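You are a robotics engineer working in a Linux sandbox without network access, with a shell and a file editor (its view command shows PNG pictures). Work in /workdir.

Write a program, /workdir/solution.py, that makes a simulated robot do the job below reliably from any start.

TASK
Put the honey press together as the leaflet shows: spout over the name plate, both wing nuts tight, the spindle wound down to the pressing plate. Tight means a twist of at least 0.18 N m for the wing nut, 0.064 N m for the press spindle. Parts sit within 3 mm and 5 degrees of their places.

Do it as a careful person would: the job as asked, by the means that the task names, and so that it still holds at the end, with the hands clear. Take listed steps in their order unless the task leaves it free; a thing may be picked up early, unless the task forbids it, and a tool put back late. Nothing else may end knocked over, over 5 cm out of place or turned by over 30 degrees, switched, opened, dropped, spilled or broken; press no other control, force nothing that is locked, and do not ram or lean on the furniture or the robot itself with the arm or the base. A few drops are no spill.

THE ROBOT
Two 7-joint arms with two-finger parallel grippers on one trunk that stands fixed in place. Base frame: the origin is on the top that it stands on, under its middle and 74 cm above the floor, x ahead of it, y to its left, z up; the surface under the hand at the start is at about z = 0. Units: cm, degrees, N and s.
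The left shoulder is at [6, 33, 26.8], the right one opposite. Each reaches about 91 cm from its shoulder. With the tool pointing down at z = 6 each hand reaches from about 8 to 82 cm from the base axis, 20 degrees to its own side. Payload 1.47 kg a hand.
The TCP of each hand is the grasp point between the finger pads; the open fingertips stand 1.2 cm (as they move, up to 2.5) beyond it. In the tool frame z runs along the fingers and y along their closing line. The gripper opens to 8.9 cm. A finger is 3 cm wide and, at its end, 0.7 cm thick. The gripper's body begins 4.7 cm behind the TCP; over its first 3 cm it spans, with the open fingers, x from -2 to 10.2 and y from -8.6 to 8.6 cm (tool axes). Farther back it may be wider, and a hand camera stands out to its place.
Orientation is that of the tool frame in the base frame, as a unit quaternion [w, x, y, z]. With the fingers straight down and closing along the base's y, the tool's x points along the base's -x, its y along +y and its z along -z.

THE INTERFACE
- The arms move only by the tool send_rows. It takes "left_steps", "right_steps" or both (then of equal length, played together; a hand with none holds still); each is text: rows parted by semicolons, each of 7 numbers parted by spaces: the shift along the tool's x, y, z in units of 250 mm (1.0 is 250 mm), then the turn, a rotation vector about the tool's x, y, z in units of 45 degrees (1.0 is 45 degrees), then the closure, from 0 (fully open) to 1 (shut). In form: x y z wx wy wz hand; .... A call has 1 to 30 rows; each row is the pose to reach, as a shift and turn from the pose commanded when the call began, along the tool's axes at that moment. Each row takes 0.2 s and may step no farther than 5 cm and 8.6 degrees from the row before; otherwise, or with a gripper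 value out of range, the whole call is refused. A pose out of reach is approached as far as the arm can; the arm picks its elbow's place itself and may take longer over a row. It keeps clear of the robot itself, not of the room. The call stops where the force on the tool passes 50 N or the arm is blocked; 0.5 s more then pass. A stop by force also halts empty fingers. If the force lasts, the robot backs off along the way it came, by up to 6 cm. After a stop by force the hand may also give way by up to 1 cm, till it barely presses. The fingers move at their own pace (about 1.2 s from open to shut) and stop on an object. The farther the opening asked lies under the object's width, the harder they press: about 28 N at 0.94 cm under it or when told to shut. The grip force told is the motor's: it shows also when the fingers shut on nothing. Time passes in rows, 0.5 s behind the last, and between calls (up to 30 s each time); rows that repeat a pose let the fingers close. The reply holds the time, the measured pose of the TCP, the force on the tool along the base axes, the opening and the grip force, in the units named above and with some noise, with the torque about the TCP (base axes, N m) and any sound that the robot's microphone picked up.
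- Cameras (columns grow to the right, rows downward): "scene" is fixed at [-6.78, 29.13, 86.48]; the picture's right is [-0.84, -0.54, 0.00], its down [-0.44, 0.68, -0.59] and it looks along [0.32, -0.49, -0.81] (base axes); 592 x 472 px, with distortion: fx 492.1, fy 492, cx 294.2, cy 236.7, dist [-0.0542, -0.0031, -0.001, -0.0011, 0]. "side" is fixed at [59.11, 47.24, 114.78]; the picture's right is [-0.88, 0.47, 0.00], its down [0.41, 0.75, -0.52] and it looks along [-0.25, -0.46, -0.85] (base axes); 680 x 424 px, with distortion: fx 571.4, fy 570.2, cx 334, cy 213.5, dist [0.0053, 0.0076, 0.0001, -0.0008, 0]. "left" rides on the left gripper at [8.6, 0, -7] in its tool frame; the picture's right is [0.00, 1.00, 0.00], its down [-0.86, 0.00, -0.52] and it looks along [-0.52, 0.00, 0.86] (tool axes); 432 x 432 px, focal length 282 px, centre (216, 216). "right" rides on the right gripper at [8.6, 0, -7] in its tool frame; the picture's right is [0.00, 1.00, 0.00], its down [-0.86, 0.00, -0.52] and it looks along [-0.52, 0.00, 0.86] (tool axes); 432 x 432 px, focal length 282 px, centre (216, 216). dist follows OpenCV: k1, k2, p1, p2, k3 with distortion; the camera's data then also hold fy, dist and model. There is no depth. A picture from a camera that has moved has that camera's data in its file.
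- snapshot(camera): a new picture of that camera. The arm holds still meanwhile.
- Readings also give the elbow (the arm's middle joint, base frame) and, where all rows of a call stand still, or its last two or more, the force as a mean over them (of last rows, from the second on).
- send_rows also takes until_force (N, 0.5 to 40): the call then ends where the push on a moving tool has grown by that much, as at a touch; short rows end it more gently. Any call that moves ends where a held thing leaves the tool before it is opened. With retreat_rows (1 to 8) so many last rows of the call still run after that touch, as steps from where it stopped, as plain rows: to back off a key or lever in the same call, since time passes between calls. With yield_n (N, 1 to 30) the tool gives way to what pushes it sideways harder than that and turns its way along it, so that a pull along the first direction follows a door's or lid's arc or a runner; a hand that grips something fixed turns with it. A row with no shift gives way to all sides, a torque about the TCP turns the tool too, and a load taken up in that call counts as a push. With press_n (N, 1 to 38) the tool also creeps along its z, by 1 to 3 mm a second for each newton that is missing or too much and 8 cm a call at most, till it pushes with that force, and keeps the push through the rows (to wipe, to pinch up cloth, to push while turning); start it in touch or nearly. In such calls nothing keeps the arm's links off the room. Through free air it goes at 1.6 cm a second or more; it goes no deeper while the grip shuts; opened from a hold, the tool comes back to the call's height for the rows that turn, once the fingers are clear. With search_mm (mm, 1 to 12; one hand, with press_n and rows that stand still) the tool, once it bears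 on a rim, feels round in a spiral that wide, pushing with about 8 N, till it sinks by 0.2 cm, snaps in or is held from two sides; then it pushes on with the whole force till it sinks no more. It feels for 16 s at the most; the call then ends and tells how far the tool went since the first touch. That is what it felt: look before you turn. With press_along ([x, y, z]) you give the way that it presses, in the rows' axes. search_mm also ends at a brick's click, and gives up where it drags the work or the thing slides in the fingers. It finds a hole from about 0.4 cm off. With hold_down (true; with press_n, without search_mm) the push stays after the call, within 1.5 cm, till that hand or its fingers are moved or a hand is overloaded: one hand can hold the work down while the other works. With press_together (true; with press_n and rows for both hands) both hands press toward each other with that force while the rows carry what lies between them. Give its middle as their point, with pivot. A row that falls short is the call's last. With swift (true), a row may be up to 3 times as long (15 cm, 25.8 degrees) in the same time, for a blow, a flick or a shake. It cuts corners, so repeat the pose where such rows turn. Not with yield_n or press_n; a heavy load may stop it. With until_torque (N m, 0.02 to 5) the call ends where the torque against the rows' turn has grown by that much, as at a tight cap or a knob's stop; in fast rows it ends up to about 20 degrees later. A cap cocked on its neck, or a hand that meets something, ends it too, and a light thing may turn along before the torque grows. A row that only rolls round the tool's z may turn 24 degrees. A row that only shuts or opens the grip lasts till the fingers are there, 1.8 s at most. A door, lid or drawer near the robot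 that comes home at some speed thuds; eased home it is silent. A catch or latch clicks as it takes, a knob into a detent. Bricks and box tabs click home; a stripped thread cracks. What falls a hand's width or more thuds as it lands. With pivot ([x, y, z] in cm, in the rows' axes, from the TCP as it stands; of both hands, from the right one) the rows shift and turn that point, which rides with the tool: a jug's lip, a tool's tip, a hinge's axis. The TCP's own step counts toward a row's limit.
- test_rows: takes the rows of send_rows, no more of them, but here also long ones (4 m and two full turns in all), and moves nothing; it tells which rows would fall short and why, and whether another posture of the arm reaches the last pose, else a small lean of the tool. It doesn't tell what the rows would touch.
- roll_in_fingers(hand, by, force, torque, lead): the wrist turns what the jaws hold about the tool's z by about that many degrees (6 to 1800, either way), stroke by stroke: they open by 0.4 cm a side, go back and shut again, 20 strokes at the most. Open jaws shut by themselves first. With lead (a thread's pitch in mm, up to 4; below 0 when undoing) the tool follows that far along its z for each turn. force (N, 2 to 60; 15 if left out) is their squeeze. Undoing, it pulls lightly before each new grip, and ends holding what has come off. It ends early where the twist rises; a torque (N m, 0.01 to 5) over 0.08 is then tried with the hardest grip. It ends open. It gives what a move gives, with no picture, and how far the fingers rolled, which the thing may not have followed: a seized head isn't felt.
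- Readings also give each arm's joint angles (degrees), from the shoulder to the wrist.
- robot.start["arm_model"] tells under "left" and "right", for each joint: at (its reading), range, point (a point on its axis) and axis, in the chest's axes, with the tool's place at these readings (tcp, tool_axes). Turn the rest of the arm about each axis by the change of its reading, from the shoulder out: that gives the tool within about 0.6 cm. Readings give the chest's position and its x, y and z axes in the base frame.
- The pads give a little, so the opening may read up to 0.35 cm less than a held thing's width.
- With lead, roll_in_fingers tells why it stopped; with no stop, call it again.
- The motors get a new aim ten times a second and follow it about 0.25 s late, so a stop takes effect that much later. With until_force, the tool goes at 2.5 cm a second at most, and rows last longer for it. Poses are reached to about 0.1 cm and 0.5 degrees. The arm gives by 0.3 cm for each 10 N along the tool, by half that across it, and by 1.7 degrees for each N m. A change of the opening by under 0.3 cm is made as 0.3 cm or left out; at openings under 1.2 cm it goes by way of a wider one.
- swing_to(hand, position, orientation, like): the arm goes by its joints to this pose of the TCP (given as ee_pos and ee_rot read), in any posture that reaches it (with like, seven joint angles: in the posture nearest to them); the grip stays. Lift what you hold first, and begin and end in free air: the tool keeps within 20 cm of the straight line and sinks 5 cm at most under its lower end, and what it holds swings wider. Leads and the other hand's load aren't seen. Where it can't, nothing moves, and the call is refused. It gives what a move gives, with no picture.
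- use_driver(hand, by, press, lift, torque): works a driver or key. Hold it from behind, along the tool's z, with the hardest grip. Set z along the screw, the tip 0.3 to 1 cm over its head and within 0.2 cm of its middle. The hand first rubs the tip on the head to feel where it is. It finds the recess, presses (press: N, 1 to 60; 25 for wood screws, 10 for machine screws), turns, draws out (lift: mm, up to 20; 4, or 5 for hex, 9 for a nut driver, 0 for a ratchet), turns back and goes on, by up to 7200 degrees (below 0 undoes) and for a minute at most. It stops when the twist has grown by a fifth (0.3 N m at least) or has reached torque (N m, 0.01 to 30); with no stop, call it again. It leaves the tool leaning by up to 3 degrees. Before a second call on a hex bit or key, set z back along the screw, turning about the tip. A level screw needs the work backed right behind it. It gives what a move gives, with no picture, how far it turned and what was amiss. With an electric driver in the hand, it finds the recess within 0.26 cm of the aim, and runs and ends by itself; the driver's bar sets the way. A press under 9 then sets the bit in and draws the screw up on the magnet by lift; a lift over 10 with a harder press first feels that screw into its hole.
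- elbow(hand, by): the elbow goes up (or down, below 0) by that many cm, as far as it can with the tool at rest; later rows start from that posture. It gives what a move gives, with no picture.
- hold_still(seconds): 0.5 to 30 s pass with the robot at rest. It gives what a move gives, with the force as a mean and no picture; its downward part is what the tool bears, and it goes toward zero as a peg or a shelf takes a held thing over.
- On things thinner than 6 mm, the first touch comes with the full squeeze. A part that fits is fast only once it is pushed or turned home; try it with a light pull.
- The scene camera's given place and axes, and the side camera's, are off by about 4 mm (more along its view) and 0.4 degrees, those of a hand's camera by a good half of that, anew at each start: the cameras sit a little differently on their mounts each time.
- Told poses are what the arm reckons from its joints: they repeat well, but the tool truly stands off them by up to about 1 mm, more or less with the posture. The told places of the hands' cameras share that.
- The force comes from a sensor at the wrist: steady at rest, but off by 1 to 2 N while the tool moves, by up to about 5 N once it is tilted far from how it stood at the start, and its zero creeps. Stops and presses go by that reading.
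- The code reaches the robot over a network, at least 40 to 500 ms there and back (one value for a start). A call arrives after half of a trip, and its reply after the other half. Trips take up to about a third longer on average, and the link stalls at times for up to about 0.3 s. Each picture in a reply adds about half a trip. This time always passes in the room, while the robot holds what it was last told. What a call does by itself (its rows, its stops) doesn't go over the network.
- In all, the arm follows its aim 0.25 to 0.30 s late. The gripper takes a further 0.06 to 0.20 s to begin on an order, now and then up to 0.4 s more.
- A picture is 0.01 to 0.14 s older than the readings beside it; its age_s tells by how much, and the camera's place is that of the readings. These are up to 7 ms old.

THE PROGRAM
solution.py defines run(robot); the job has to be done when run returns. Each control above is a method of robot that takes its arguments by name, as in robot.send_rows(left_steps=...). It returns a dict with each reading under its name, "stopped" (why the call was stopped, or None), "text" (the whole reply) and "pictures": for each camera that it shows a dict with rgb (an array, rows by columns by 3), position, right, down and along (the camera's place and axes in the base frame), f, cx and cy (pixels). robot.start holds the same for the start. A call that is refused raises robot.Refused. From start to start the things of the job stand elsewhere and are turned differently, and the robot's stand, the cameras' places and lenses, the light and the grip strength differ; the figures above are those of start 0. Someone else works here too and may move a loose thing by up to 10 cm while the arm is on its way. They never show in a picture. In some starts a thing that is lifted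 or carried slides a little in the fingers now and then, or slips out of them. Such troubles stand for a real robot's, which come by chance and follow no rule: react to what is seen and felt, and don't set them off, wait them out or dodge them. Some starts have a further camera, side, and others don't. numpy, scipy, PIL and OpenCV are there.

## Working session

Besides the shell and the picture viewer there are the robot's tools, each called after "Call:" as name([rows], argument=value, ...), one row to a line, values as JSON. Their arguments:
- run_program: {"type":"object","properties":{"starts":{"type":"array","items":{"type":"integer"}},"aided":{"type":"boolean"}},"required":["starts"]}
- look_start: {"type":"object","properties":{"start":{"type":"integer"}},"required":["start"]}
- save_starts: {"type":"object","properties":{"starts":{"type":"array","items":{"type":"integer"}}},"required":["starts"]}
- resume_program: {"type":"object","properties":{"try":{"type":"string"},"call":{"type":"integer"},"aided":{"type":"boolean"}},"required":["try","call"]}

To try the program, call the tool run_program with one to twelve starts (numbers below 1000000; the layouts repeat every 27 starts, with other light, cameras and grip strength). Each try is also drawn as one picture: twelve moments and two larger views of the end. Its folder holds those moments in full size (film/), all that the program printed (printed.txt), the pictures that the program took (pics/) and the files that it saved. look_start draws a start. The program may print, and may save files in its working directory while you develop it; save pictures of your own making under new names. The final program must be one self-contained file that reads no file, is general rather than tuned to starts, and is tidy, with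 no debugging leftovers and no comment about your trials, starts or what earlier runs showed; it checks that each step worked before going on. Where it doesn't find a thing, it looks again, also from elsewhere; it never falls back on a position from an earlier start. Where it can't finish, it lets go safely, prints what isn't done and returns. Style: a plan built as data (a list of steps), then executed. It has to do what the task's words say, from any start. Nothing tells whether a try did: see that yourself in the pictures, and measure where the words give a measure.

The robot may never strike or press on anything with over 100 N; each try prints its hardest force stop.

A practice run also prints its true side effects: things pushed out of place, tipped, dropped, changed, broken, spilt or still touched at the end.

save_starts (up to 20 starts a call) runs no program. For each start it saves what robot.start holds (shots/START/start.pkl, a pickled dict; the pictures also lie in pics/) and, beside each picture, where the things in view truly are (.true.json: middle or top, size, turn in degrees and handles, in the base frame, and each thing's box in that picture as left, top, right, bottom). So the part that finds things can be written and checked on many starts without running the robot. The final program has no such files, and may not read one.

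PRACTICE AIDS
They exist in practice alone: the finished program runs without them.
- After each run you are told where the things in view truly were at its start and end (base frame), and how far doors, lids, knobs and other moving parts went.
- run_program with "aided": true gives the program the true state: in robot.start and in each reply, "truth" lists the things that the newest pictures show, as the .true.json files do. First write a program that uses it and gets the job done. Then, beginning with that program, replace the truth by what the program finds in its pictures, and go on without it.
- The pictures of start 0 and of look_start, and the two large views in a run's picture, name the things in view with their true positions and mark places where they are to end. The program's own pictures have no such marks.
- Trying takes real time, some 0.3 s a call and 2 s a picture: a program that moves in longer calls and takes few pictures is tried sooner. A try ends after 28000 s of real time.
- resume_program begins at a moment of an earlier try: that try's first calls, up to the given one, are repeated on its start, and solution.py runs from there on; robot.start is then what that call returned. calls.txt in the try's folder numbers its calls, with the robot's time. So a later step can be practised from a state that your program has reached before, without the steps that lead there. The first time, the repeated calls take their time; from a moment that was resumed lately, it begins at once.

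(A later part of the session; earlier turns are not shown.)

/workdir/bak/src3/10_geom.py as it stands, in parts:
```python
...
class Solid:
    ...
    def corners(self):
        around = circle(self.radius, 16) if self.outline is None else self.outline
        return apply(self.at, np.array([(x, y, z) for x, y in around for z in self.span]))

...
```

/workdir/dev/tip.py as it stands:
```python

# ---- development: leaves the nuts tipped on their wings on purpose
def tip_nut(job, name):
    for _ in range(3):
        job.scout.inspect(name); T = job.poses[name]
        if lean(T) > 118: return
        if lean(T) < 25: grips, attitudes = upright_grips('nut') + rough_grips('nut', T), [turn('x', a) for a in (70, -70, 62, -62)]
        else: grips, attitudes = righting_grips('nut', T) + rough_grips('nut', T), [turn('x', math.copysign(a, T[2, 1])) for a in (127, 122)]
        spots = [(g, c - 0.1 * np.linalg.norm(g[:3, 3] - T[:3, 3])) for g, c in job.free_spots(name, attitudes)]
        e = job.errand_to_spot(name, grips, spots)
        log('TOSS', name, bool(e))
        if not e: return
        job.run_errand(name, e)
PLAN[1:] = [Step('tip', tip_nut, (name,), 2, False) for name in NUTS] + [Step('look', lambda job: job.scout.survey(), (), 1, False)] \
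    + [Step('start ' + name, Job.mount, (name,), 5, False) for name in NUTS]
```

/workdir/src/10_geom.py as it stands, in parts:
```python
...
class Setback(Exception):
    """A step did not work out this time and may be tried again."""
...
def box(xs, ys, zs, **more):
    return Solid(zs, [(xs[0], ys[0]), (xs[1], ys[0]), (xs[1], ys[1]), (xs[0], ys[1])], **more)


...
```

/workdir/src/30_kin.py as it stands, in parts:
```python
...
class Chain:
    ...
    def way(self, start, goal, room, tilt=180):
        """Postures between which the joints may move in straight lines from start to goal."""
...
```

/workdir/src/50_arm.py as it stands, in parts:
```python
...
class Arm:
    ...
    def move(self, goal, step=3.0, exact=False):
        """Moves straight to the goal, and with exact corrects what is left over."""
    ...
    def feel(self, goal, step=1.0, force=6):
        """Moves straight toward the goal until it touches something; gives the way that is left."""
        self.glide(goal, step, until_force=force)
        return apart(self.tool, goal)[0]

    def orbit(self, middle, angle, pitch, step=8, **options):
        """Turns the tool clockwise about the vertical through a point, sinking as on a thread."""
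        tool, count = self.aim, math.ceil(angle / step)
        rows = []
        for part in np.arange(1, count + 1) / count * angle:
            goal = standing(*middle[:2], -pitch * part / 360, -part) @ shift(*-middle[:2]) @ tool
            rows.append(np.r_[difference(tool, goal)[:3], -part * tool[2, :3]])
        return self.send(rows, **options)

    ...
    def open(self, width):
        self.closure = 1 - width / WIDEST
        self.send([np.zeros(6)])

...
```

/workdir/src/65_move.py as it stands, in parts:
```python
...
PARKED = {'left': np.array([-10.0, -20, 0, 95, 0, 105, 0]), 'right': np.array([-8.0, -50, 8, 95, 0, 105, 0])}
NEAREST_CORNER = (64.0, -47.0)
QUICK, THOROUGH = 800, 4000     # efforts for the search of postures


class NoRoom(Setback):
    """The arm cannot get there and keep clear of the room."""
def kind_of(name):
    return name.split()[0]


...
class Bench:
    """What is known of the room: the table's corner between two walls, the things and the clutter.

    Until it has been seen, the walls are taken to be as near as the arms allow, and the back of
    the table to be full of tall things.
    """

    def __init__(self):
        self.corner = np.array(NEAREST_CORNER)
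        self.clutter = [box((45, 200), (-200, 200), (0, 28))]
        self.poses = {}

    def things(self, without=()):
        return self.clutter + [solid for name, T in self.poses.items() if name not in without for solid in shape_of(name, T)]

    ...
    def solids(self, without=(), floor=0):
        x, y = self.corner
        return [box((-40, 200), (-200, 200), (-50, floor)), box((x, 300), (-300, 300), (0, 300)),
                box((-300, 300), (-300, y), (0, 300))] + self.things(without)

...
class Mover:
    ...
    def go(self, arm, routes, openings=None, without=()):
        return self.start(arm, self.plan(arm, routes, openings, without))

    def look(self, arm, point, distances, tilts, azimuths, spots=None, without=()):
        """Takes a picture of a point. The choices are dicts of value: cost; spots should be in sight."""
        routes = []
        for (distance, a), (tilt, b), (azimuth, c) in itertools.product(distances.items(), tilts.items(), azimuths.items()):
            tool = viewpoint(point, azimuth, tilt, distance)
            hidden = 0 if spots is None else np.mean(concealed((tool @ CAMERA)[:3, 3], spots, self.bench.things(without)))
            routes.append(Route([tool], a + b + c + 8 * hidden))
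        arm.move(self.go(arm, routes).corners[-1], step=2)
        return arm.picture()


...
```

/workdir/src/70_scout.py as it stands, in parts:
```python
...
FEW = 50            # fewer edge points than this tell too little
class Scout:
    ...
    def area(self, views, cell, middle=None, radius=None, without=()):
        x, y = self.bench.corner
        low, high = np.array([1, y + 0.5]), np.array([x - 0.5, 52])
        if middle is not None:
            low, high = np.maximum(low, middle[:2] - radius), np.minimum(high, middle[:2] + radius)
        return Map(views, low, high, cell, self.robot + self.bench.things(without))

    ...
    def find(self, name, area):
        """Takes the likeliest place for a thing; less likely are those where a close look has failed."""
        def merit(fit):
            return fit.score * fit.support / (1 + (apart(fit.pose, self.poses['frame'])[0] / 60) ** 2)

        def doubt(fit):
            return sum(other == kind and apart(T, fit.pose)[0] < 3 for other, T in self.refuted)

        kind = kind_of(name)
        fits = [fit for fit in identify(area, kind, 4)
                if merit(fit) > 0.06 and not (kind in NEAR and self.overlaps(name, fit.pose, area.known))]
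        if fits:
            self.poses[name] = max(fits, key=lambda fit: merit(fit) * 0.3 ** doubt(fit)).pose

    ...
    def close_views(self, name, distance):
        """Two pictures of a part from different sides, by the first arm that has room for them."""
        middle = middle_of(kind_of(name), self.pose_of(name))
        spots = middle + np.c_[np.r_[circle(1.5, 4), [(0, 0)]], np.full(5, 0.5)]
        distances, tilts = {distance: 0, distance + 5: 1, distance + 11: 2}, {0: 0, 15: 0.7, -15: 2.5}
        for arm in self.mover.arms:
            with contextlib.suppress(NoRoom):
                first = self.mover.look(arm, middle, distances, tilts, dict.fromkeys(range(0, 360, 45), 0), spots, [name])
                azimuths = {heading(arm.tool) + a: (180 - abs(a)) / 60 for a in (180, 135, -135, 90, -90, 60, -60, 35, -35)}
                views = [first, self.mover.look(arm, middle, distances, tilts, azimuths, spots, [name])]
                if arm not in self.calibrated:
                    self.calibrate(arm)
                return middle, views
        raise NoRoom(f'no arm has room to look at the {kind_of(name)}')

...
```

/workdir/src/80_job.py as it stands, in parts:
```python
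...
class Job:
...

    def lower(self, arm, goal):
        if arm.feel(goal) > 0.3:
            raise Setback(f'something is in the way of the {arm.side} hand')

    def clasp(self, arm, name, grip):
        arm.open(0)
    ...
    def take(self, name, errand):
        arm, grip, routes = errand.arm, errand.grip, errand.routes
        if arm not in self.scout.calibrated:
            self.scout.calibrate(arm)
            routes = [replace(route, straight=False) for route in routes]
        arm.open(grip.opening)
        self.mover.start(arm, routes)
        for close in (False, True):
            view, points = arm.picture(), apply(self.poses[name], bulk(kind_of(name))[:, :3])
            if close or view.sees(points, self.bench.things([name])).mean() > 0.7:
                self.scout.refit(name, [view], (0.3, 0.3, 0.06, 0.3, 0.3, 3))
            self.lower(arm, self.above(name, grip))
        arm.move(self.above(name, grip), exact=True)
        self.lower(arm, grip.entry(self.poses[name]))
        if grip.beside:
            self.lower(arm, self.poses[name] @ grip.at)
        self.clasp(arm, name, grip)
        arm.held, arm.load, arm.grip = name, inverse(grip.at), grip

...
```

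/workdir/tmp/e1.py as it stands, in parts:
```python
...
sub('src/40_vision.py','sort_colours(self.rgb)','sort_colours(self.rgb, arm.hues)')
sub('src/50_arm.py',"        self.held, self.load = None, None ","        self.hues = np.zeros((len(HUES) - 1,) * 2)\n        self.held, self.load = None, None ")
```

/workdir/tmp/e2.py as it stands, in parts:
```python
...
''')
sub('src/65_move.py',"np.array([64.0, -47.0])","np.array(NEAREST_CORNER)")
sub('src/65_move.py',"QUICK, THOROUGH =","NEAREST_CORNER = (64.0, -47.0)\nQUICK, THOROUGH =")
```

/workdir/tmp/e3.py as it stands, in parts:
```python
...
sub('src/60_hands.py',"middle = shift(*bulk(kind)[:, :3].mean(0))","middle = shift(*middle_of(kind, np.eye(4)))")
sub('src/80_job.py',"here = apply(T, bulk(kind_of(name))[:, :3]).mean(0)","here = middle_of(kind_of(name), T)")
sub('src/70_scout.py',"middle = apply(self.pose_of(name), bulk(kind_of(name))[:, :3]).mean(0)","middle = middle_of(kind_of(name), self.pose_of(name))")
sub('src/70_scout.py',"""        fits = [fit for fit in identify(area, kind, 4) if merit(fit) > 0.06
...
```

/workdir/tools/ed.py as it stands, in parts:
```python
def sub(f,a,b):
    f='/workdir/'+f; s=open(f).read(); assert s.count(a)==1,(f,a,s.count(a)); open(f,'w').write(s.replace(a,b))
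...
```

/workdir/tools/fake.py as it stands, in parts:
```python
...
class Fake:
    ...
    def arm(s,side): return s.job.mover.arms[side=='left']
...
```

```bash
cd /workdir && grep -n "fell short" runs/042_start353/log.txt | head; sed -n '612,645p' runs/042_start353/log.txt | cut -c1-230; cat tmp/c6.py; grep -l "fell short" runs/*/printed.txt
```

```text
636:!!!!!! inspect: the left arm fell short
637:!!!!! inspect: the left arm fell short
638:!!!! sits: the left arm fell short
639:!!! sits: the left arm fell short
640:!! mount: the left arm fell short
  #508 t851 send_rows r  p[33.01, -19.5, 26.47] F[0.1, -0.3, -0.1] T[0.05, 0.01, 0.0] w3.19 g0    
  #509 t852 hold_still r {'seconds': 0.5} p[33.01, -19.5, 26.47] F[0.0, -0.3, -0.1] T[0.04, -0.01, 0.0] w3.19 g0    
  #511 t855 swing_to r  p[32.99, -18.29, 26.57] F[0.2, -0.4, 0.1] T[0.07, 0.02, 0.01] w3.19 g0 dq 0.6   q[-31.5, -51.0, 43.6, 138.6, 32.4, 84.4, -4.3]
  #512 t857 swing_to r  p[33.04, -17.01, 26.53] F[0.1, -0.4, 0.1] T[0.06, 0.0, 0.0] w3.19 g0 dq 1.5   q[-32.3, -51.5, 45.5, 137.6, 34.1, 84.8, 86.7]
  #513 t858 send_rows r  p[32.91, -17.04, 26.51] F[0.2, -0.2, -0.2] T[0.03, 0.01, 0.0] w3.19 g0    
  #514 t859 send_rows r  p[32.92, -17.04, 26.51] F[0.1, -0.2, -0.1] T[0.03, 0.0, 0.0] w3.19 g0    
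  #515 t860 hold_still r {'seconds': 0.5} p[32.92, -17.04, 26.51] F[0.2, -0.2, -0.1] T[0.03, 0.01, 0.0] w3.19 g0    
    inspected nut 1 [ 32.96 -18.28  15.76] h42.8 l0.4 sup 0.66 n155 err[-0.04  0.02 -0.04] dh-0.2
    press [ 32.95 -10.43  -0.  ] h-0.1 l0.1 sup 0.58 n591 d[-0.04  0.02 -0.    0.07  0.07 -0.21] err[-0.05  0.07 -0.  ] dh-0.1
    sits nut 1 True
>> mount ['nut 2']
>>>> sits ['nut 2']
>>>>>> inspect ['nut 2']
  #517 t863 swing_to r  p[24.88, -30.25, 61.47] F[0.0, -0.4, 0.1] T[0.05, 0.01, 0.03] w3.19 g0 dq 0.8   q[-7.2, -50.1, 7.8, 95.2, -0.4, 104.9, 0.7]
  #518 t867 send_rows l  p[34.85, 51.38, 22.13] F[-0.3, -0.2, 1.0] T[0.08, -0.08, -0.02] w8.89 g0    
  #519 t868 send_rows l  p[34.96, 51.41, 22.14] F[-0.4, -0.2, 0.8] T[0.06, -0.09, -0.02] w8.89 g0    
  #520 t870 send_rows l  p[34.94, 51.36, 11.16] F[-0.4, -0.1, 1.2] T[0.05, -0.09, -0.03] w8.89 g0    
  #521 t871 hold_still r {'seconds': 0.5} p[24.92, -30.22, 61.44] F[-0.1, -0.3, 0.1] T[0.05, -0.01, 0.03] w3.19 g0    
  #523 t873 send_rows l  p[34.91, 51.37, 22.26] F[-0.3, 0.0, 1.1] T[0.04, -0.08, -0.03] w8.89 g0    
  #524 t877 send_rows l  p[32.85, 52.31, 22.21] F[-0.5, -0.2, 1.0] T[0.06, -0.12, -0.02] w8.89 g0    
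  #525 t878 send_rows l  p[32.86, 52.31, 22.2] F[-0.5, -0.2, 1.1] T[0.06, -0.11, -0.02] w8.89 g0    
  #526 t880 send_rows l  p[32.93, 52.54, 11.74] F[-3.1, 0.1, 11.8] T[0.72, -0.07, 0.14] w8.95 g2    
  #527 t881 send_rows l  p[32.92, 52.64, 11.74] F[-8.4, 4.5, 22.9] T[1.26, -0.04, 0.39] w9.00 g3    
  #528 t882 send_rows l  p[32.97, 52.56, 11.74] F[-11.3, 6.0, 32.4] T[1.85, -0.07, 0.46] w9.00 g2    
!!!!!! inspect: the left arm fell short
!!!!! inspect: the left arm fell short
!!!! sits: the left arm fell short
!!! sits: the left arm fell short
!! mount: the left arm fell short
>> recover []
>>> clear_hands []
  #529 t884 hold_still r {'seconds': 1.5} p[24.9, -30.25, 61.43] F[-0.1, -0.3, 0.2] T[0.05, 0.0, 0.03] w3.19 g0    
  #530 t886 hold_still r {'seconds': 1.5} p[24.9, -30.25, 61.43] F[-0.1, -0.4, 0.1] T[0.06, -0.02, 0.04] w3.19 g0    
  #531 t888 send_rows l  p[32.84, 52.26, 20.6] F[-0.6, 0.0, 0.8] T[0.03, -0.12, -0.02] w8.89 g0    
import sys; K=int(sys.argv[1]); casts=sys.argv[2]; step=int(sys.argv[3]); __name__='x'
exec(open('/workdir/tmp/c5.py').read())
NAMES = {'drip pan': 'pan', 'comb basket': 'basket', 'pressing plate': 'plate', 'cross bar': 'bar', 'wing nut': 'nut', 'press spindle': 'spindle', 'spindle rest': 'rest', 'honey press frame': 'frame', 'honey press leaflet': 'leaflet'}
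def truth(st):
    th={}
    for f in glob.glob(f'/workdir/shots/{st%27}/pics/*.true.json'):
        for t in json.load(open(f))['things']:
            if t['name'] in NAMES: th[NAMES[t['name']],tuple(t['centre'])]=t
    return list(th)
for st,r in list(seen.items())[::-1][K::step]:
    if r[:3]=='033' and 0: continue
    for c in casts:
        if st in(273,217) and c!='n': continue
        g=CAST[c]; view=lambda run,n,arm:cview(run,n,arm,g)
        try: s=first_survey(r)
        except Setback as e: print(r,c,'SETBACK',e,flush=True); continue
        bad=[]
        for k,p in truth(st):
            if k in('leaflet','frame','rest'): d=min([math.dist(T[:2,3],p[:2]) for n,T in s.poses.items() if n==k]+[99])
            else: d=min([math.dist(middle_of(k,T)[:2],p[:2]) for n,T in s.poses.items() if kind_of(n)==k]+[99])
            if d>(3.2 if k=='spindle' else 1.6): bad.append((k,round(d,1)))
        print(r,c,bad or 'ok',flush=True)
runs/012_start27/printed.txt
runs/012_start32/printed.txt
runs/017_start12/printed.txt
runs/039_start340/printed.txt
runs/042_start353/printed.txt
```

```bash
cd /workdir && cat src/30_kin.py
```

```text
# ---------------------------------------------------------------------------- model of the arms

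LINKS = np.array([[0, 0, 0], [0, 0, 0], [0, 0, 29.3], [5.25, 0, 0], [-7.75, 0, 34.25], [0, 0, 0],
                  [-7.6, 0, 9.7], [0, 0, 14.98]])
CAMERA = shift(8.585, 0, -7.008) @ turn('y', -31.13) @ turn('z', 90)
WIDEST = 8.88
# link, one end, other end, radius: of the right arm; the left one is its mirror image
CAPSULES = [(0, (0, -1.5, 0), (0, 5, 0), 5.3),
            (1, (0, 8, 0), (0, 8, 12), 4.8), (1, (0, 5, 12.5), (0, 0, 12.5), 5.0), (1, (0, 0, 16), (0, 0, 19), 4.7),
            (2, (0, 0, -7), (4, 0, -2), 4.7), (2, (5.25, 1, 0), (5.25, -5, 0), 4.9),
            (3, (0, -7.5, 0), (-7.75, -7.5, 9), 4.3), (3, (-7.75, -4, 9.5), (-7.75, 0, 9.5), 4.6),
            (3, (-7.75, 0, 13), (-7.75, 0, 18), 4.3),
            (4, (0, -1, -14), (0, -6, -7), 3.7), (4, (0, -6.3, -3.5), (0, -6.3, 0), 3.7),
            (5, (0, -3, 0), (0, 1.5, 0), 4.2), (5, (-4, 0, 0), (-7.6, 0, -1), 4.2), (5, (-7.6, 0, 2), (-7.6, 0, 9), 4.1)]
MAST = [((0, 0, 0), (0, 0, 5), 5.0), ((7, 0, 8), (-11, 0, 10), 3.5), ((0.5, 0, 10), (-16.5, 0, 70), 2.4),
        ((-15, 0, 76), (-11, 0, 83), 7.0)]
# margins to the room: of the links, the hand's body, the fingers and the travelling hand; to the robot itself
LINK_MARGIN, HAND_MARGIN, FINGER_MARGIN, TRAVEL_MARGIN, SELF_MARGIN = 1.8, 0.7, 0.08, 2.2, 1.0


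def beads(a, b, radius, gap=3.5):
    """Spheres (x, y, z, radius) that fill a capsule."""
    count = 1 + math.ceil(math.dist(a, b) / gap)
    return np.c_[np.linspace(a, b, count), np.full(count, radius)]


def fingertip(opening):
    """How far the fingertips stand beyond the TCP."""
    return math.sqrt(5.5 ** 2 - (opening / 2 - 0.89) ** 2) - 3.0


def finger_spheres(opening):
    y, z = opening / 2, fingertip(opening)
    side = [(x, y + 0.35, z - back, 0.35) for x in np.linspace(-1.2, 1.2, 5) for back in (0.35, 0.95)]
    side += [(x, y + 0.6, z - back, 0.6) for x in (-0.95, 0, 0.95) for back in (1.5, 2.5, 3.5)]
    return np.array([(x, s * y, z, r) for x, y, z, r in side for s in (-1, 1)])


def hand_spheres(opening):
    y, z = opening / 2, fingertip(opening)
    a = math.radians(40.2) - math.asin((y - 0.89) / 5.5)
    knuckle = (3.5 + 4.4 * math.cos(a) - 2.4 * math.sin(a), -9.1 + 4.4 * math.sin(a) + 2.4 * math.cos(a))
    side = [(0, y + 1.3, z - 5, 1.4), (0, (y + 1.3 + knuckle[0]) / 2, (z - 5 + knuckle[1]) / 2, 1.4),
            (0, *knuckle, 1.3), (0, 1.2, -6.7, 2.1), (0, 3.6, -6.7, 2.1), (1.3, 4.7, -5.5, 0.8),
            (-1.3, 4.7, -5.5, 0.8), (0, 2.7, -9.5, 2.9), (0, 1.2, -12.5, 3.9), (0, 4.8, -16.5, 1.3)]
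    middle = [(8.7, 0, -8.3, 2.8), (5.3, 0, -11, 1.4), (-4, 0, -10, 2.6), (-4, 0, -13, 2.6), (0, 0, -9, 3.0)]
    return np.array([(x, s * y, z, r) for x, y, z, r in side for s in (-1, 1)] + middle)


def hand_solids(opening):
    """What of the hand gets in the way of its camera."""
    y, z = opening / 2, fingertip(opening)
    return [box((-1.6, 1.6), sorted((s * (y - 0.08), s * (y + thick))), span) for s in (-1, 1)
            for thick, span in ((0.85, (z - 1, z + 0.1)), (1.35, (z - 4.3, z - 0.7)), (4.5, (-8, z - 4)))]


def carried(frames, spheres):
    """The spheres' middles for each of many poses."""
    return (frames[:, :3, :3] @ spheres[:, :3].T + frames[:, :3, 3:]).transpose(0, 2, 1)


def room_gap(middles, radii, solids):
    """For each set of spheres, its least distance from the solids that are near."""
    gap = np.full(len(middles), np.inf)
    low, high = np.array([solid.bounds for solid in solids]).transpose(1, 0, 2)[..., None]
    near = np.maximum(middles.min(1).T - high, low - middles.max(1).T).max(1) < radii.max() + 3
    for solid, sets in zip(solids, near):
        if sets.any():
            gap[sets] = np.minimum(gap[sets], (solid.distance(middles[sets]) - radii).min(1))
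    return gap


def sphere_gap(middles, radii, others, other_radii):
    """For each set of spheres, its least distance from the other spheres that are near."""
    others = np.broadcast_to(others, (len(middles), *others.shape[-2:]))
    outside = np.maximum(middles.min(1, keepdims=True) - others, others - middles.max(1, keepdims=True)).clip(0)
    sets, near = np.nonzero(np.linalg.norm(outside, axis=2) < other_radii + radii.max() + 3)
    between = middles[sets] - others[sets, near, None]
    gap = np.full(len(middles), np.inf)
    np.minimum.at(gap, sets, (np.sqrt(np.einsum('ijk,ijk->ij', between, between)) - radii).min(1) - other_radii[near])
    return gap


class Room:
    """What an arm must keep clear of: solids, the table first, and spheres of the robot's other parts.

    A hand that travels has a load, which may be empty, and keeps a wider margin.
    """

    def __init__(self, solids, robot, openings, margin, load=None):
        self.solids, self.robot, self.margin, self.travel = solids, robot, margin, load is not None
        self.body = np.concatenate([hand_spheres(w) for w in openings] + [load] * self.travel)
        self.fingers = np.concatenate([finger_spheres(w) for w in openings])
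        self.hand = np.r_[self.body, self.fingers[::3]]

    def hand_gap(self, tools):
        """Clearance of the hand and its load at many tool poses."""
        spheres = self.hand if self.travel else self.body
        middles = carried(tools, spheres)
        gaps = [room_gap(middles, spheres[:, 3] + self.margin, self.solids),
                sphere_gap(middles, spheres[:, 3] + SELF_MARGIN, self.robot[:, :3], self.robot[:, 3])]
        if not self.travel:
            middles, radii = carried(tools, self.fingers), self.fingers[:, 3] + FINGER_MARGIN
            table = room_gap(middles, radii - 0.25, self.solids[:1])    # the fingertips may touch it
            gaps += [4 * room_gap(middles, radii, self.solids[1:]), np.where(table < 0, table, np.inf)]
        return np.min(gaps, 0)

    def route_gap(self, corners, step):
        """The hand's least clearance along each of many routes, given by their corner poses."""
        return self.hand_gap(sampled(corners, step).reshape(-1, 4, 4)).reshape(len(corners), -1).min(1)


class Chain:
    """Kinematics and shape of one arm. Its methods take many postures at once."""

    def __init__(self, model, chest):
        self.shoulder = np.array(model['point'][0]) + chest
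        mirror = math.copysign(1, model['axis'][0][2])
        self.signs = np.array([mirror, 1, mirror, 1, mirror, 1, mirror])
        self.limits = np.array(model['range'], float).T
        self.spheres = [np.concatenate([beads(a, b, r) for k, a, b, r in CAPSULES if k == link]) * [1, mirror, 1, 1]
                        for link in range(6)]
        x, y, z = self.shoulder
        self.column = np.r_[beads((x, y, 2), (x, y, z - 5), 4.8), [(x, y, -1, 6.6)]]
        self.starts = self.random_postures(200)

    def random_postures(self, count):
        return np.random.default_rng(1).uniform([-110, -70, -90, 50, -150, 10, -170],
                                                [130, 50, 90, 150, 150, 130, 170], (count, 7))

    def frames(self, q):
        """The frames of the seven links and of the tool."""
        angles = np.radians(np.atleast_2d(q) * self.signs)
        T = np.tile(pose(self.shoulder), (len(angles), 1, 1))
        frames = np.empty((len(angles), 8, 4, 4))
        for k, (c, s) in enumerate(zip(np.cos(angles).T[:, :, None], np.sin(angles).T[:, :, None])):
            T[:, :3, 3] += T[:, :3, :3] @ LINKS[k]
            i, j = (2, 0) if k % 2 else (0, 1)
            T[:, :3, i], T[:, :3, j] = c * T[:, :3, i] + s * T[:, :3, j], c * T[:, :3, j] - s * T[:, :3, i]
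            frames[:, k] = T
        frames[:, 7] = T @ (pose(LINKS[7]) @ turn('z', 180))
        return frames

    def jacobian(self, frames):
        """The transposed Jacobians, with 20 cm counted as one radian."""
        axes = np.stack([frames[:, j, :3, 2 - j % 2] for j in range(7)], 1) * self.signs[:, None]
        return np.concatenate([np.cross(axes, frames[:, 7:, :3, 3] - frames[:, :7, :3, 3]) / 20, axes], 2)

    def steadiness(self, q):
        """Below 0 for postures so near to a singular one that the elbow's way cannot be foreseen."""
        J = self.jacobian(self.frames(q))
        return 12 * (np.sqrt(np.abs(np.linalg.eigvalsh(J.transpose(0, 2, 1) @ J)[:, 0])) - 0.2)

    def track(self, q, goals, rounds, damping=1e-4):
        """Goes to the goals with the least joint motion, as the robot does. Gives the miss too."""
        for k in range(rounds + 1):
            frames = self.frames(q)
            tool = frames[:, 7]
            spin = Rotation.from_matrix(goals[:, :3, :3] @ tool[:, :3, :3].transpose(0, 2, 1)).as_rotvec()
            error = np.c_[(goals[:, :3, 3] - tool[:, :3, 3]) / 20, spin]
            if k == rounds:
                return q, 20 * np.linalg.norm(error, axis=1)
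            J = self.jacobian(frames)
            step = (J @ np.linalg.solve(J.transpose(0, 2, 1) @ J + damping * np.eye(6), error[..., None]))[..., 0]
            q = q + np.degrees(step / np.maximum(1, np.abs(step).max(1, keepdims=True) / 0.6))

    def body(self, q, opening):
        """All spheres of the arm in one posture."""
        frames = self.frames(q)[0]
        groups = list(zip(frames, self.spheres)) + [(frames[7], hand_spheres(opening)),
                                                    (frames[7], finger_spheres(opening)[::5])]
        return np.concatenate([np.c_[apply(T, s[:, :3]), s[:, 3]] for T, s in groups])

    def clearance(self, q, room):
        """By how much each posture keeps its margins; below 0 it does not."""
        frames = self.frames(q)
        links = [(carried(frames[:, k], s), s[:, 3]) for k, s in enumerate(self.spheres)]
        links.append((carried(frames[:, 7], room.hand), room.hand[:, 3]))

        def group(*which):
            return np.concatenate([links[k][0] for k in which], 1), np.concatenate([links[k][1] for k in which])

        arm, radii = group(1, 2, 3, 4, 5)
        gaps = [room.hand_gap(frames[:, 7]), room_gap(arm, radii + LINK_MARGIN, room.solids),
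                sphere_gap(arm, radii + SELF_MARGIN, room.robot[:, :3], room.robot[:, 3]),
                sphere_gap(*group(3, 4, 5, 6), self.column[:, :3], self.column[:, 3] + SELF_MARGIN),
                sphere_gap(*group(4, 5, 6), *group(0, 1)) - SELF_MARGIN,
                sphere_gap(*group(6), *group(2, 3)) - SELF_MARGIN,
                np.minimum(q - self.limits[0] - 8, self.limits[1] - 8 - q).min(1) / 8,
                (q[:, 3] - 35) / 8]
        return np.min(gaps, 0)

    def follow(self, q, tools, room):
        """Runs each posture along its row of tool poses; gives the last posture and least clearance."""
        q, gap = q.copy(), np.full(len(q), np.inf)
        for k in range(tools.shape[1]):
            alive = np.flatnonzero(gap > -1)
            if not len(alive):
                break
            q[alive], miss = self.track(q[alive], tools[alive, k], 2)
            gap[alive] = np.min([gap[alive], np.where(miss < 0.1, self.steadiness(q[alive]), -9),
                                 self.clearance(q[alive], room)], 0)
        return q, gap

    def way(self, start, goal, room, tilt=180):
        """Postures between which the joints may move in straight lines from start to goal."""
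        ends = np.array([start, goal])
        end_gaps = np.minimum(self.clearance(ends, room), 1.0) - 0.15
        pointing = self.frames(ends)[:, 7, :3, 2]
        upright = np.cos(min(np.pi, np.arccos(np.clip(-pointing[:, 2].max(), -1, 1)) + np.radians(tilt)))

        def free(q):
            away = np.abs(q[:, None] - ends).max(2)
            need = np.minimum(end_gaps + np.maximum(away - 6, 0) / 15, 1.0).min(1)
            return (self.clearance(q, room) >= need) & (-self.frames(q)[:, 7, 2, 2] >= upright)

        def line(a, b):
            return np.linspace(a, b, 2 + int(np.max(np.abs(b - a) * [2, 2, 2, 2, 1, 1, 0.6]) / 5))

        if free(line(start, goal)).all():
            return [goal]
        rng = np.random.default_rng(2)
        for spread, unfold in ((1.0, 0), (2.0, 0), (1.0, 60), (2.0, 60)):
            nodes = start + (goal - start) * rng.uniform(-0.2, 1.2, (500, 1)).clip(0, 1) \
                + rng.normal(0, spread, (500, 7)) * rng.uniform(4, 20, (500, 1))
            nodes[:, 3] -= rng.uniform(0, unfold, 500)
            nodes = np.r_[ends, nodes[free(nodes) & (self.steadiness(nodes) > 0)][:160]]
            lengths = np.linalg.norm((nodes[:, None] - nodes) * [1, 1, 1, 1, 0.7, 0.7, 0.4], axis=2) + 15
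            checked = set()
            for _ in range(500):
                cost, before = dijkstra(lengths, indices=0, return_predecessors=True)
                if not np.isfinite(cost[1]):
                    break
                path = [1]
                while path[0]:
                    path.insert(0, before[path[0]])
                for a, b in zip(path, path[1:]):
                    if (a, b) not in checked and not free(line(nodes[a], nodes[b])).all():
                        lengths[a, b] = lengths[b, a] = 0
                        break
                    checked.add((a, b))
                else:
                    return list(nodes[path[1:]])
        return None


def sampled(corners, step=2.5, angle=12):
    """Tool poses along many routes, each given by its corner poses."""
    corners = np.array(corners)
    tools = [corners[:, 0]]
    for A, B in zip(corners.transpose(1, 0, 2, 3), corners.transpose(1, 0, 2, 3)[1:]):
        move = B[:, :3, 3] - A[:, :3, 3]
        spin = Rotation.from_matrix(A[:, :3, :3].transpose(0, 2, 1) @ B[:, :3, :3]).as_rotvec(degrees=True)
        count = max(1, math.ceil(max(np.linalg.norm(move, axis=1).max() / step,
                                     np.linalg.norm(spin, axis=1).max() / angle)))
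        for t in np.arange(1, count + 1) / count:
            T = A.copy()
            T[:, :3, 3] += t * move
            T[:, :3, :3] = A[:, :3, :3] @ Rotation.from_rotvec(t * spin, degrees=True).as_matrix()
            tools.append(T)
    return np.stack(tools, 1)


def crowding(gap):
    """The cost of little clearance."""
    return 3 * np.exp(-np.clip(gap, 0, 3))


@dataclass
class Route:
    """Tool poses to pass in straight lines, what they stand for, and the posture found for the first."""
    corners: list
    cost: float = 0.0
    choice: object = None
    posture: np.ndarray = None
    straight: bool = False


def solve(chain, now, routes, room, travel, effort, batch=20):
    """The routes that the arm can run, best first. The room 'travel' holds for the way there, and
    effort is the number of postures that are tried for each batch of routes."""
    tools = sampled([route.corners for route in routes])
    gap = room.hand_gap(tools.reshape(-1, 4, 4)).reshape(len(routes), -1).min(1)
    gap = np.minimum(gap, travel.hand_gap(tools[:, 0]))
    here, room_now = chain.frames(now)[0, 7], chain.clearance(now[None], travel)[0]
    own = np.array([route.cost for route in routes])
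    least = own + crowding(gap)
    turning = np.array([apart(here, T)[1] for T in tools[:, 0]])
    order = [k for k in np.argsort(least + turning / 300, kind='stable') if gap[k] >= 0]

    def rate(q, which, straight):
        _, gaps = chain.follow(q, tools[which], room)
        costs = own[which] + crowding(gaps) + 0.5 * (not straight) + np.abs(q - now) @ [1, 1, 1, 1, 1, 1, 0.3] / 250 \
            + np.maximum(np.abs(q) - [130, 55, 130, 155, 130, 130, 135], 0).sum(1) / 30 + 2.5 * (q[:, 5] < 0)
        return [Route(routes[k].corners, cost, routes[k].choice, posture, straight)
                for k, cost, posture, left in zip(which, costs, q, gaps) if left >= 0]

    def settled(k, slack):
        return found and min(route.cost for route in found) < least[k] + slack

    found = []
    for first in range(0, len(order), batch):
        chosen = np.array(order[first:first + batch])
        if settled(chosen[0], 3):
            break
        q, gaps = chain.follow(np.tile(now, (len(chosen), 1)), sampled([[here, T] for T in tools[chosen, 0]])[:, 1:], travel)
        good = (gaps >= min(0.3, room_now - 0.1)) & (turning[chosen] < 150)
        found += rate(q[good], chosen[good], True)
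        if settled(chosen[0], 1.3):
            break
        seeds = np.r_[[now], chain.starts[:effort // len(chosen)]]
        which = np.repeat(chosen, len(seeds))
        q, _ = chain.track(np.tile(seeds, (len(chosen), 1)), tools[which, 0], 14, 1e-2)
        q, miss = chain.track(wrap(q), tools[which, 0], 2)
        good = (miss < 0.05) & np.all((q > chain.limits[0]) & (q < chain.limits[1]), 1)
        found += rate(q[good], which[good], False)
    return sorted(found, key=lambda route: route.cost)
```

```bash
cd /workdir && cat tools/ed.py tools/dry.sh tools/build.sh && cat > tmp/e14.py <<'E'
exec(open('/workdir/tools/ed.py').read())
sub('src/65_move.py',"NEAREST_CORNER = (64.0, -47.0)\n","NEAREST_CORNER = (64.0, -47.0)\nLEFT_END = 52                   # the table is not looked over farther to the left\n")
sub('src/65_move.py',"""    Until it has been seen, the walls are taken to be as near as the arms allow, and the back of
    the table to be full of tall things.
""","""    Until they have been seen, the walls are taken to be as near as the arms allow. Where the table
    has not been looked over, it is taken to be full of things.
""")
sub('src/65_move.py',"""                box((-300, 300), (-300, y), (0, 300))] + self.things(without)""",
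"""                box((-300, 300), (-300, y), (0, 300)), box((0, 300), (LEFT_END, 300), (0, 15))] + self.things(without)""")
sub('src/70_scout.py',"np.array([x - 0.5, 52])","np.array([x - 0.5, LEFT_END])")
sub('src/70_scout.py','''        """Takes the likeliest place for a thing; less likely are those where a close look has failed."""''',
'''        """Takes the likeliest place for a thing; less likely are those that show little or where a close look has failed."""''')
sub('src/70_scout.py',"key=lambda fit: merit(fit) * 0.3 ** doubt(fit)).pose","key=lambda fit: merit(fit) * min(fit.count, 2 * FEW) * 0.3 ** doubt(fit)).pose")
sub('src/70_scout.py',"""        raise NoRoom(f'no arm has room to look at the {kind_of(name)}')""","""        self.refuted.append((kind_of(name), self.poses[name]))
        raise NoRoom(f'no arm has room to look at the {kind_of(name)}')""")
sub('src/65_move.py',"""        arm.move(self.go(arm, routes).corners[-1], step=2)
""","""        arm.lower(self.go(arm, routes).corners[-1], 2)
""")
sub('src/50_arm.py',"""    def orbit(self""",'''    def lower(self, goal, step=1.0):
        """Moves straight to the goal by feel, where nothing should be in the way."""
        if self.feel(goal, step) > 0.3:
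            raise Setback(f'something is in the way of the {self.side} hand')

    def orbit(self''')
sub('src/80_job.py',"""    def lower(self, arm, goal):
        if arm.feel(goal) > 0.3:
            raise Setback(f'something is in the way of the {arm.side} hand')

""","")
s=open('src/80_job.py').read(); print(s.count('self.lower(arm, ')); open('src/80_job.py','w').write(s.replace('self.lower(arm, ','arm.lower('))
E
python3 tmp/e14.py; grep -n "lower" src/*.py dev/*.py tools/*.py | grep -v "^src/00" | cut -c1-170
```

```text
def sub(f,a,b):
    f='/workdir/'+f; s=open(f).read(); assert s.count(a)==1,(f,a,s.count(a)); open(f,'w').write(s.replace(a,b))
def between(f,a,z,b):
    f='/workdir/'+f; s=open(f).read(); assert s.count(a)==1,(f,a,s.count(a)); i=s.index(a); j=s.index(z,i+1) if z else len(s); open(f,'w').write(s[:i]+b+s[j:])
#!/bin/bash
cd /workdir; export OMP_NUM_THREADS=1
L=("$@"); [ ${#L[@]} -eq 0 ] && L=($(seq 0 26))
A=(); B=(); for i in "${!L[@]}"; do if ((i%2)); then B+=(${L[$i]}); else A+=(${L[$i]}); fi; done
(QUIET=1 timeout 1500 python3 tools/fake.py "${A[@]}" > tmp/d1.txt 2>&1 & QUIET=1 timeout 1500 python3 tools/fake.py "${B[@]}" > tmp/d2.txt 2>&1; wait); sort -n tmp/d1.txt tmp/d2.txt | cut -c1-230
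#!/bin/bash
cd /workdir; cat src/*.py "$@" > solution.py; python3 -c "import ast;ast.parse(open('solution.py').read())" && wc -l solution.py
6
src/10_geom.py:107:    Its colour is the one seen from above. Without foot, the edges at its lower end do not show from above.
src/50_arm.py:82:    def lower(self, goal, step=1.0):
src/65_move.py:153:        arm.lower(self.go(arm, routes).corners[-1], 2)
src/80_job.py:291:            arm.lower(self.above(name, grip))
src/80_job.py:293:        arm.lower(grip.entry(self.poses[name]))
src/80_job.py:295:            arm.lower(self.poses[name] @ grip.at)
src/80_job.py:347:                arm.lower(shift(z=1) @ hover @ inverse(arm.load))
src/80_job.py:436:        arm.lower(shift(z=2.5) @ route.corners[2])
src/80_job.py:445:        arm.lower(self.poses[name] @ grip.at)
dev/ex10.py:24:                arm.move(job.above(name, grip)); job.lower(arm, job.poses[name] @ grip.at); job.clasp(arm, name, grip)
```

```bash
cd /workdir
time tools/dry.sh
```

```text
Still running in the background as job /tmp/bash_jobs.1000/7fe4439395b3 (pid 16419).
```

```bash
cd /workdir && cat src/60_hands.py; sed -n 1,60p src/10_geom.py
```

```text
# ---------------------------------------------------------------------------- grips

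@dataclass(eq=False)
class Grip:
    at: np.ndarray          # the tool's pose in the part's frame
    width: float            # of the part between the pads
    opening: float          # of the jaws on the way in and out
    cost: float = 0.0
    beside: float = 0.0     # how far along its x the hand comes down before it slides to the grip
    back: float = 0.0       # how far it draws back along its z before it rises from the part
    rough: bool = False     # whether the part may turn in the jaws as they close

    def holds(self, opening):
        return opening > 0.2 if self.rough else abs(opening - self.width) < min(0.6, 0.1 + self.width / 5)

    def entry(self, T):
        return T @ self.at @ shift(self.beside)


def pinch(point, azimuth, tilt, depth, width):
    """The tool pose whose jaws close level along the azimuth and reach depth below the point.

    The tool leans by tilt about the closing line; above 0, its camera is on the upper side.
    """
    c, s = math.cos(math.radians(tilt)), abs(math.sin(math.radians(tilt)))
    from_tip = max((depth - 1.5 * s) / c, min(depth / (c + s), 0.6))
    aside = math.copysign(1.5 - (depth - from_tip * c) / s, tilt) if s > 1e-6 else 0.0
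    return shift(*point) @ turn('z', azimuth - 90) @ DOWN @ turn('y', tilt) \
        @ shift(aside, 0, from_tip - fingertip(width))


TILTS = (0, 15, -15, 30)
OVERTURNED = 118    # a part that leans by more has to be laid on its side first


def wall_grips(radius, rim, depth, width, azimuths):
    return [Grip(pinch(apply(turn('z', a), np.array([radius, 0, rim - 0.5])), a + flip, tilt, depth - 0.5, width),
                 width, 2.6, abs(tilt) / 12) for a in azimuths for flip in (0, 180) for tilt in TILTS]


def upright_grips(kind):
    """The ways to hold a part that stands as it will in the press."""
    if kind == 'pan':
        return wall_grips(5.6, 3.0, 1.6, 0.4, [a for a in range(-150, 181, 15) if abs(a) > 25])
    if kind == 'basket':
        return [Grip(pinch((0, 0, z), a, tilt, 1.0, 8.6), 8.6, WIDEST, abs(tilt) / 12 + z - 5.8, beside)
                for a in range(0, 360, 20) for tilt in TILTS for z in (5.8, 7.0) for beside in (3.2, -3.2)]
    if kind == 'plate':
        return [Grip(pinch((0, 0, 3.8), a, tilt, 1.0, 2.2), 2.2, 4.2, abs(tilt) / 12)
                for a in range(0, 360, 20) for tilt in TILTS]
    if kind == 'bar':
        return [Grip(pinch((x, 0, 0.9), a, tilt, 0.65, 3.0), 3.0, 5.0, abs(tilt) / 6 + 2 * abs(x))
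                for a in (90, -90) for x in (0, -3, 3) for tilt in TILTS]
    if kind == 'nut':
        return [Grip(pinch((0, 0, 0.9), a, tilt, 0.75, 1.8), 1.8, 3.2, abs(tilt) / 12) for a in (90, -90) for tilt in TILTS] \
            + [Grip(pinch((0, 0, 1.9), a, tilt, 1.5, 4.0), 4.0, 5.2, 4 + abs(tilt) / 12) for a in (0, 180) for tilt in TILTS]
    return [Grip(pinch((0, 0, 8.4), a, tilt, 1.0 + abs(tilt) / 50, 4.8), 4.8, 6.6, abs(tilt) / 12)
            for a in range(30, 390, 60) for tilt in TILTS]


def righting_grips(kind, T):
    """The grips in which a part that has fallen over, and lies at the pose T, can be turned back."""
    back, along = inverse(T), heading(T @ turn('y', -90))
    if lean(T) > OVERTURNED:
        return rough_grips(kind, T)
    if kind == 'basket':
        return [Grip(back @ pinch(apply(T, np.array([0, 0, 6.5])), along + side, tilt, 1.0, 8.6), 8.6, WIDEST, abs(tilt - 40) / 20)
                for side in (90, -90) for tilt in (50, 35, 20, 0, -15, -30)]
    if kind == 'spindle':
        return [Grip(back @ pinch(apply(T, np.array([0, 0, 8.35])), along + 90, tilt, depth, 4.7), 4.7, 6.4,
                     abs(tilt - 40) / 20 + 2 - depth) for tilt in (50, 40, 30, 15, 0) for depth in (2.0, 1.4)]
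    if kind == 'nut' and abs(T[2, 0]) < 0.45:
        # The jaws take it from wing tip to wing tip, and follow its roll as far as the table lets them.
        middle, bank = apply(T, np.array([0, 0, 1.8])), 0.6 * math.atan(T[2, 0] / T[2, 1])
        deepest = middle[2] + 0.1 - 2.7 * abs(math.sin(bank))
        return [Grip(turn('z', math.degrees(bank)) @ back @ pinch(middle, along + side, tilt, depth, 4.0), 4.0, 5.2,
                     cost + abs(tilt) / 30 / depth + 4 * (min(deepest, 1.0) - depth))
                for side, tilt, cost in ((-90, 0, 0), (-90, -10, 0), (-90, -20, 0), (-90, -30, 0), (90, 35, 0), (90, 50, 0), (90, 0, 6))
                for depth in {min(deepest, 1.0), min(deepest, 0.65)} if abs(tilt) < 15 or depth > 0.62]
    if kind == 'bar' and abs(T[2, 1]) > 0.9:
        return [Grip(back @ pinch(apply(T, np.array([0, 0, 1.2])) + [0, 0, 0.6], along + side, tilt, 0.6, 2.4), 2.4, 3.4,
                     abs(tilt) / 12, back=3) for side in (0, 180) for tilt in (0, 15, -15)]
    return []


def rough_grips(kind, T, banks=(0,)):
    """Grips on a part however it lies; best are those where the pads meet it at places that face each other.

    The banks are the angles by which the closing line may slope.
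    """
    solids, grips = SHAPES[kind], []
    middle = shift(*middle_of(kind, np.eye(4)))
    along = heading(T @ turn('y', -90)) if lean(T) > 25 else heading(T)
    for azimuth, tilt, bank in itertools.product(range(0, 360, 15), (0, 15, -15, -30, 35, 50), banks):
        tool = middle @ pose(axes=(inverse(T) @ turn('z', along + azimuth) @ DOWN @ turn('x', bank) @ turn('y', tilt))[:3, :3])
        eye = (tool @ shift(z=-500))[:3, 3]
        x, y, z = apply(inverse(tool), np.concatenate([solid.edges(eye, 0.1)[0] for solid in solids])).T
        for aside, tips in itertools.product(np.arange(-3, 3.1, 0.5), z.min() + np.arange(0.6, 3.5, 0.3)):
            between, well_on = (np.abs(x - aside) < 1.6) & (z < tips + 0.1), (np.abs(x - aside) < 1.2) & (z < tips - 0.3)
            if not well_on.any():
                continue
            low, high = y[between].min(), y[between].max()
            a, b = (np.c_[x, z][well_on & touches] for touches in (y < low + 0.06, y > high - 0.06))
            if len(a) and len(b) and high - low < 8.3:
                skew = np.linalg.norm(np.maximum(0, np.maximum(a.min(0) - b.max(0), b.min(0) - a.max(0)))) / (high - low)
                both = np.r_[a, b]
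                cost = 8 * skew + np.linalg.norm(both.mean(0)) / 2 + 0.3 / (0.2 + np.ptp(both, axis=0).max()) \
                    + np.hypot(aside - both[:, 0].mean(), tips - 0.8 - both[:, 1].mean()) / 2 \
                    + abs(tilt) / 60 + abs(bank) / 15 + 3 * math.sin(math.radians(2 * azimuth)) ** 2
                ends = tool @ shift(aside, (low + high) / 2, tips)
                opening = min(WIDEST, math.ceil(2 * (high - low + 0.8 + abs(bank) / 40)) / 2)
                if skew < 0.6 and (T @ ends)[2, 3] > 0.1 + np.abs((T @ ends)[2, :2]) @ (1.5, opening / 2):
                    grips.append(Grip(ends @ shift(z=-fingertip(high - low)), high - low, opening, cost, rough=True))
    return grips


def toppling(kind, T):
    """Attitudes in which a part that lay at T is let go, so that it comes to stand, or else to lie on its side; best first."""
    if lean(T) > OVERTURNED and kind != 'nut':
        return [turn('x', angle) @ turn('z', roll) for angle in (105, -105, 120, -120) for roll in (0, 90)[:1 + (kind != 'bar')]]
    angles = (88, 98) if lean(T) > OVERTURNED else (35, 42, 49) if kind == 'bar' else (10, 20, 30)
    return [turn('x', math.copysign(angle, T[2, 1])) for angle in angles]


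def shifts(kind, T):
    """Ways to bring a part elsewhere on the table, as grips and the attitudes to leave it in; best first."""
    level = nudge(np.r_[0, 0, 0, unit(np.cross(T[:3, 2], (0, 0, 1))) * (lean(T) - 86)]) @ T if 97 < lean(T) < OVERTURNED else T
    if lean(T) > 25:
        if kind != 'spindle':
            yield righting_grips(kind, T), toppling(kind, T)
        yield righting_grips(kind, T), [level]
    elif kind == 'basket':
        yield wall_grips(4.03, 8.0, 2.1, 0.5, range(0, 360, 20)), [shift()]
    elif kind != 'spindle':
        yield upright_grips(kind), [shift()]
    for banks in ((0,), (15, -15), (30, -30)):
        yield rough_grips(kind, T, banks), [level]


def resting(kind, T):
    """The poses in which a part may come to rest when it is let go at T."""
    if lean(T) < 55 and kind != 'spindle':
        return [levelled(T, 0)]
    if kind == 'nut' and abs(T[2, 0]) < 0.2 and lean(T) < OVERTURNED:
        return [T @ turn('z', roll) for roll in (18, -18)]
    return [T]


def bulk(kind):
    """Spheres that enclose a part, for its clearance while it is carried."""
    def ring(radius, z, size):
        return [(radius * math.cos(a), radius * math.sin(a), z, size) for a in np.radians(np.arange(0, 360, 30))]

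    return np.array({
        'pan': ring(4.6, 1.5, 1.7) + [(0, 0, 1.5, 1.6), (7.9, 0, 1.0, 1.0)],
        'basket': ring(3.0, 1.5, 1.7) + ring(3.0, 4, 1.7) + ring(3.0, 6.5, 1.7),
        'plate': ring(3.0, 0.6, 1.1) + [(0, 0, 1.2, 1.3)],
        'bar': [(x, 0, 1.0, 1.7) for x in np.linspace(-8.5, 8.5, 11)],
        'nut': [(0, 0, 0.8, 1.1), (1.3, 0, 1.4, 1.0), (-1.3, 0, 1.4, 1.0)],
        'spindle': ring(1.6, 8.4, 1.1) + [(0, 0, z, 0.7) for z in np.linspace(0.6, 7, 7)]}[kind])


def middle_of(kind, T):
    return apply(T, bulk(kind)[:, :3].mean(0))


"""Assembles the honey press as its leaflet shows.

The hand cameras find the parts, whose models are fitted to the edges in the pictures. A model
of the arms chooses grips and postures that keep clear of the room. The job is the list PLAN at
the end of this file; every step is checked by a look, or by the twist felt, before the next.
Lengths are in cm, angles in degrees, poses are 4 x 4 matrices in the base frame.
"""
import contextlib
import copy
import itertools
import math
from dataclasses import dataclass, replace

import cv2
import numpy as np
from scipy import ndimage
from scipy.sparse.csgraph import dijkstra
from scipy.spatial.transform import Rotation


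class Setback(Exception):
    """A step did not work out this time and may be tried again."""


# ---------------------------------------------------------------------------- poses

def pose(position=(0, 0, 0), axes=None):
    T = np.eye(4)
    T[:3, 3] = position
    if axes is not None:
        T[:3, :3] = axes
    return T


def shift(x=0.0, y=0.0, z=0.0):
    return pose((x, y, z))


def turn(axis, angle):
    return pose(axes=Rotation.from_euler(axis, angle, degrees=True).as_matrix())


def nudge(v):
    """The pose given by a shift v[:3] and a rotation vector v[3:6]."""
    return pose(v[:3], cv2.Rodrigues(np.radians(np.array(v[3:6], float)))[0])


def inverse(T):
    return pose(-T[:3, :3].T @ T[:3, 3], T[:3, :3].T)


def apply(T, points):
    return points @ T[:3, :3].T + T[:3, 3]


def difference(A, B):
    """The shift and rotation vector that lead from A to B, along A's axes."""
    D = inverse(A) @ B
    return np.r_[D[:3, 3], Rotation.from_matrix(D[:3, :3]).as_rotvec(degrees=True)]
```

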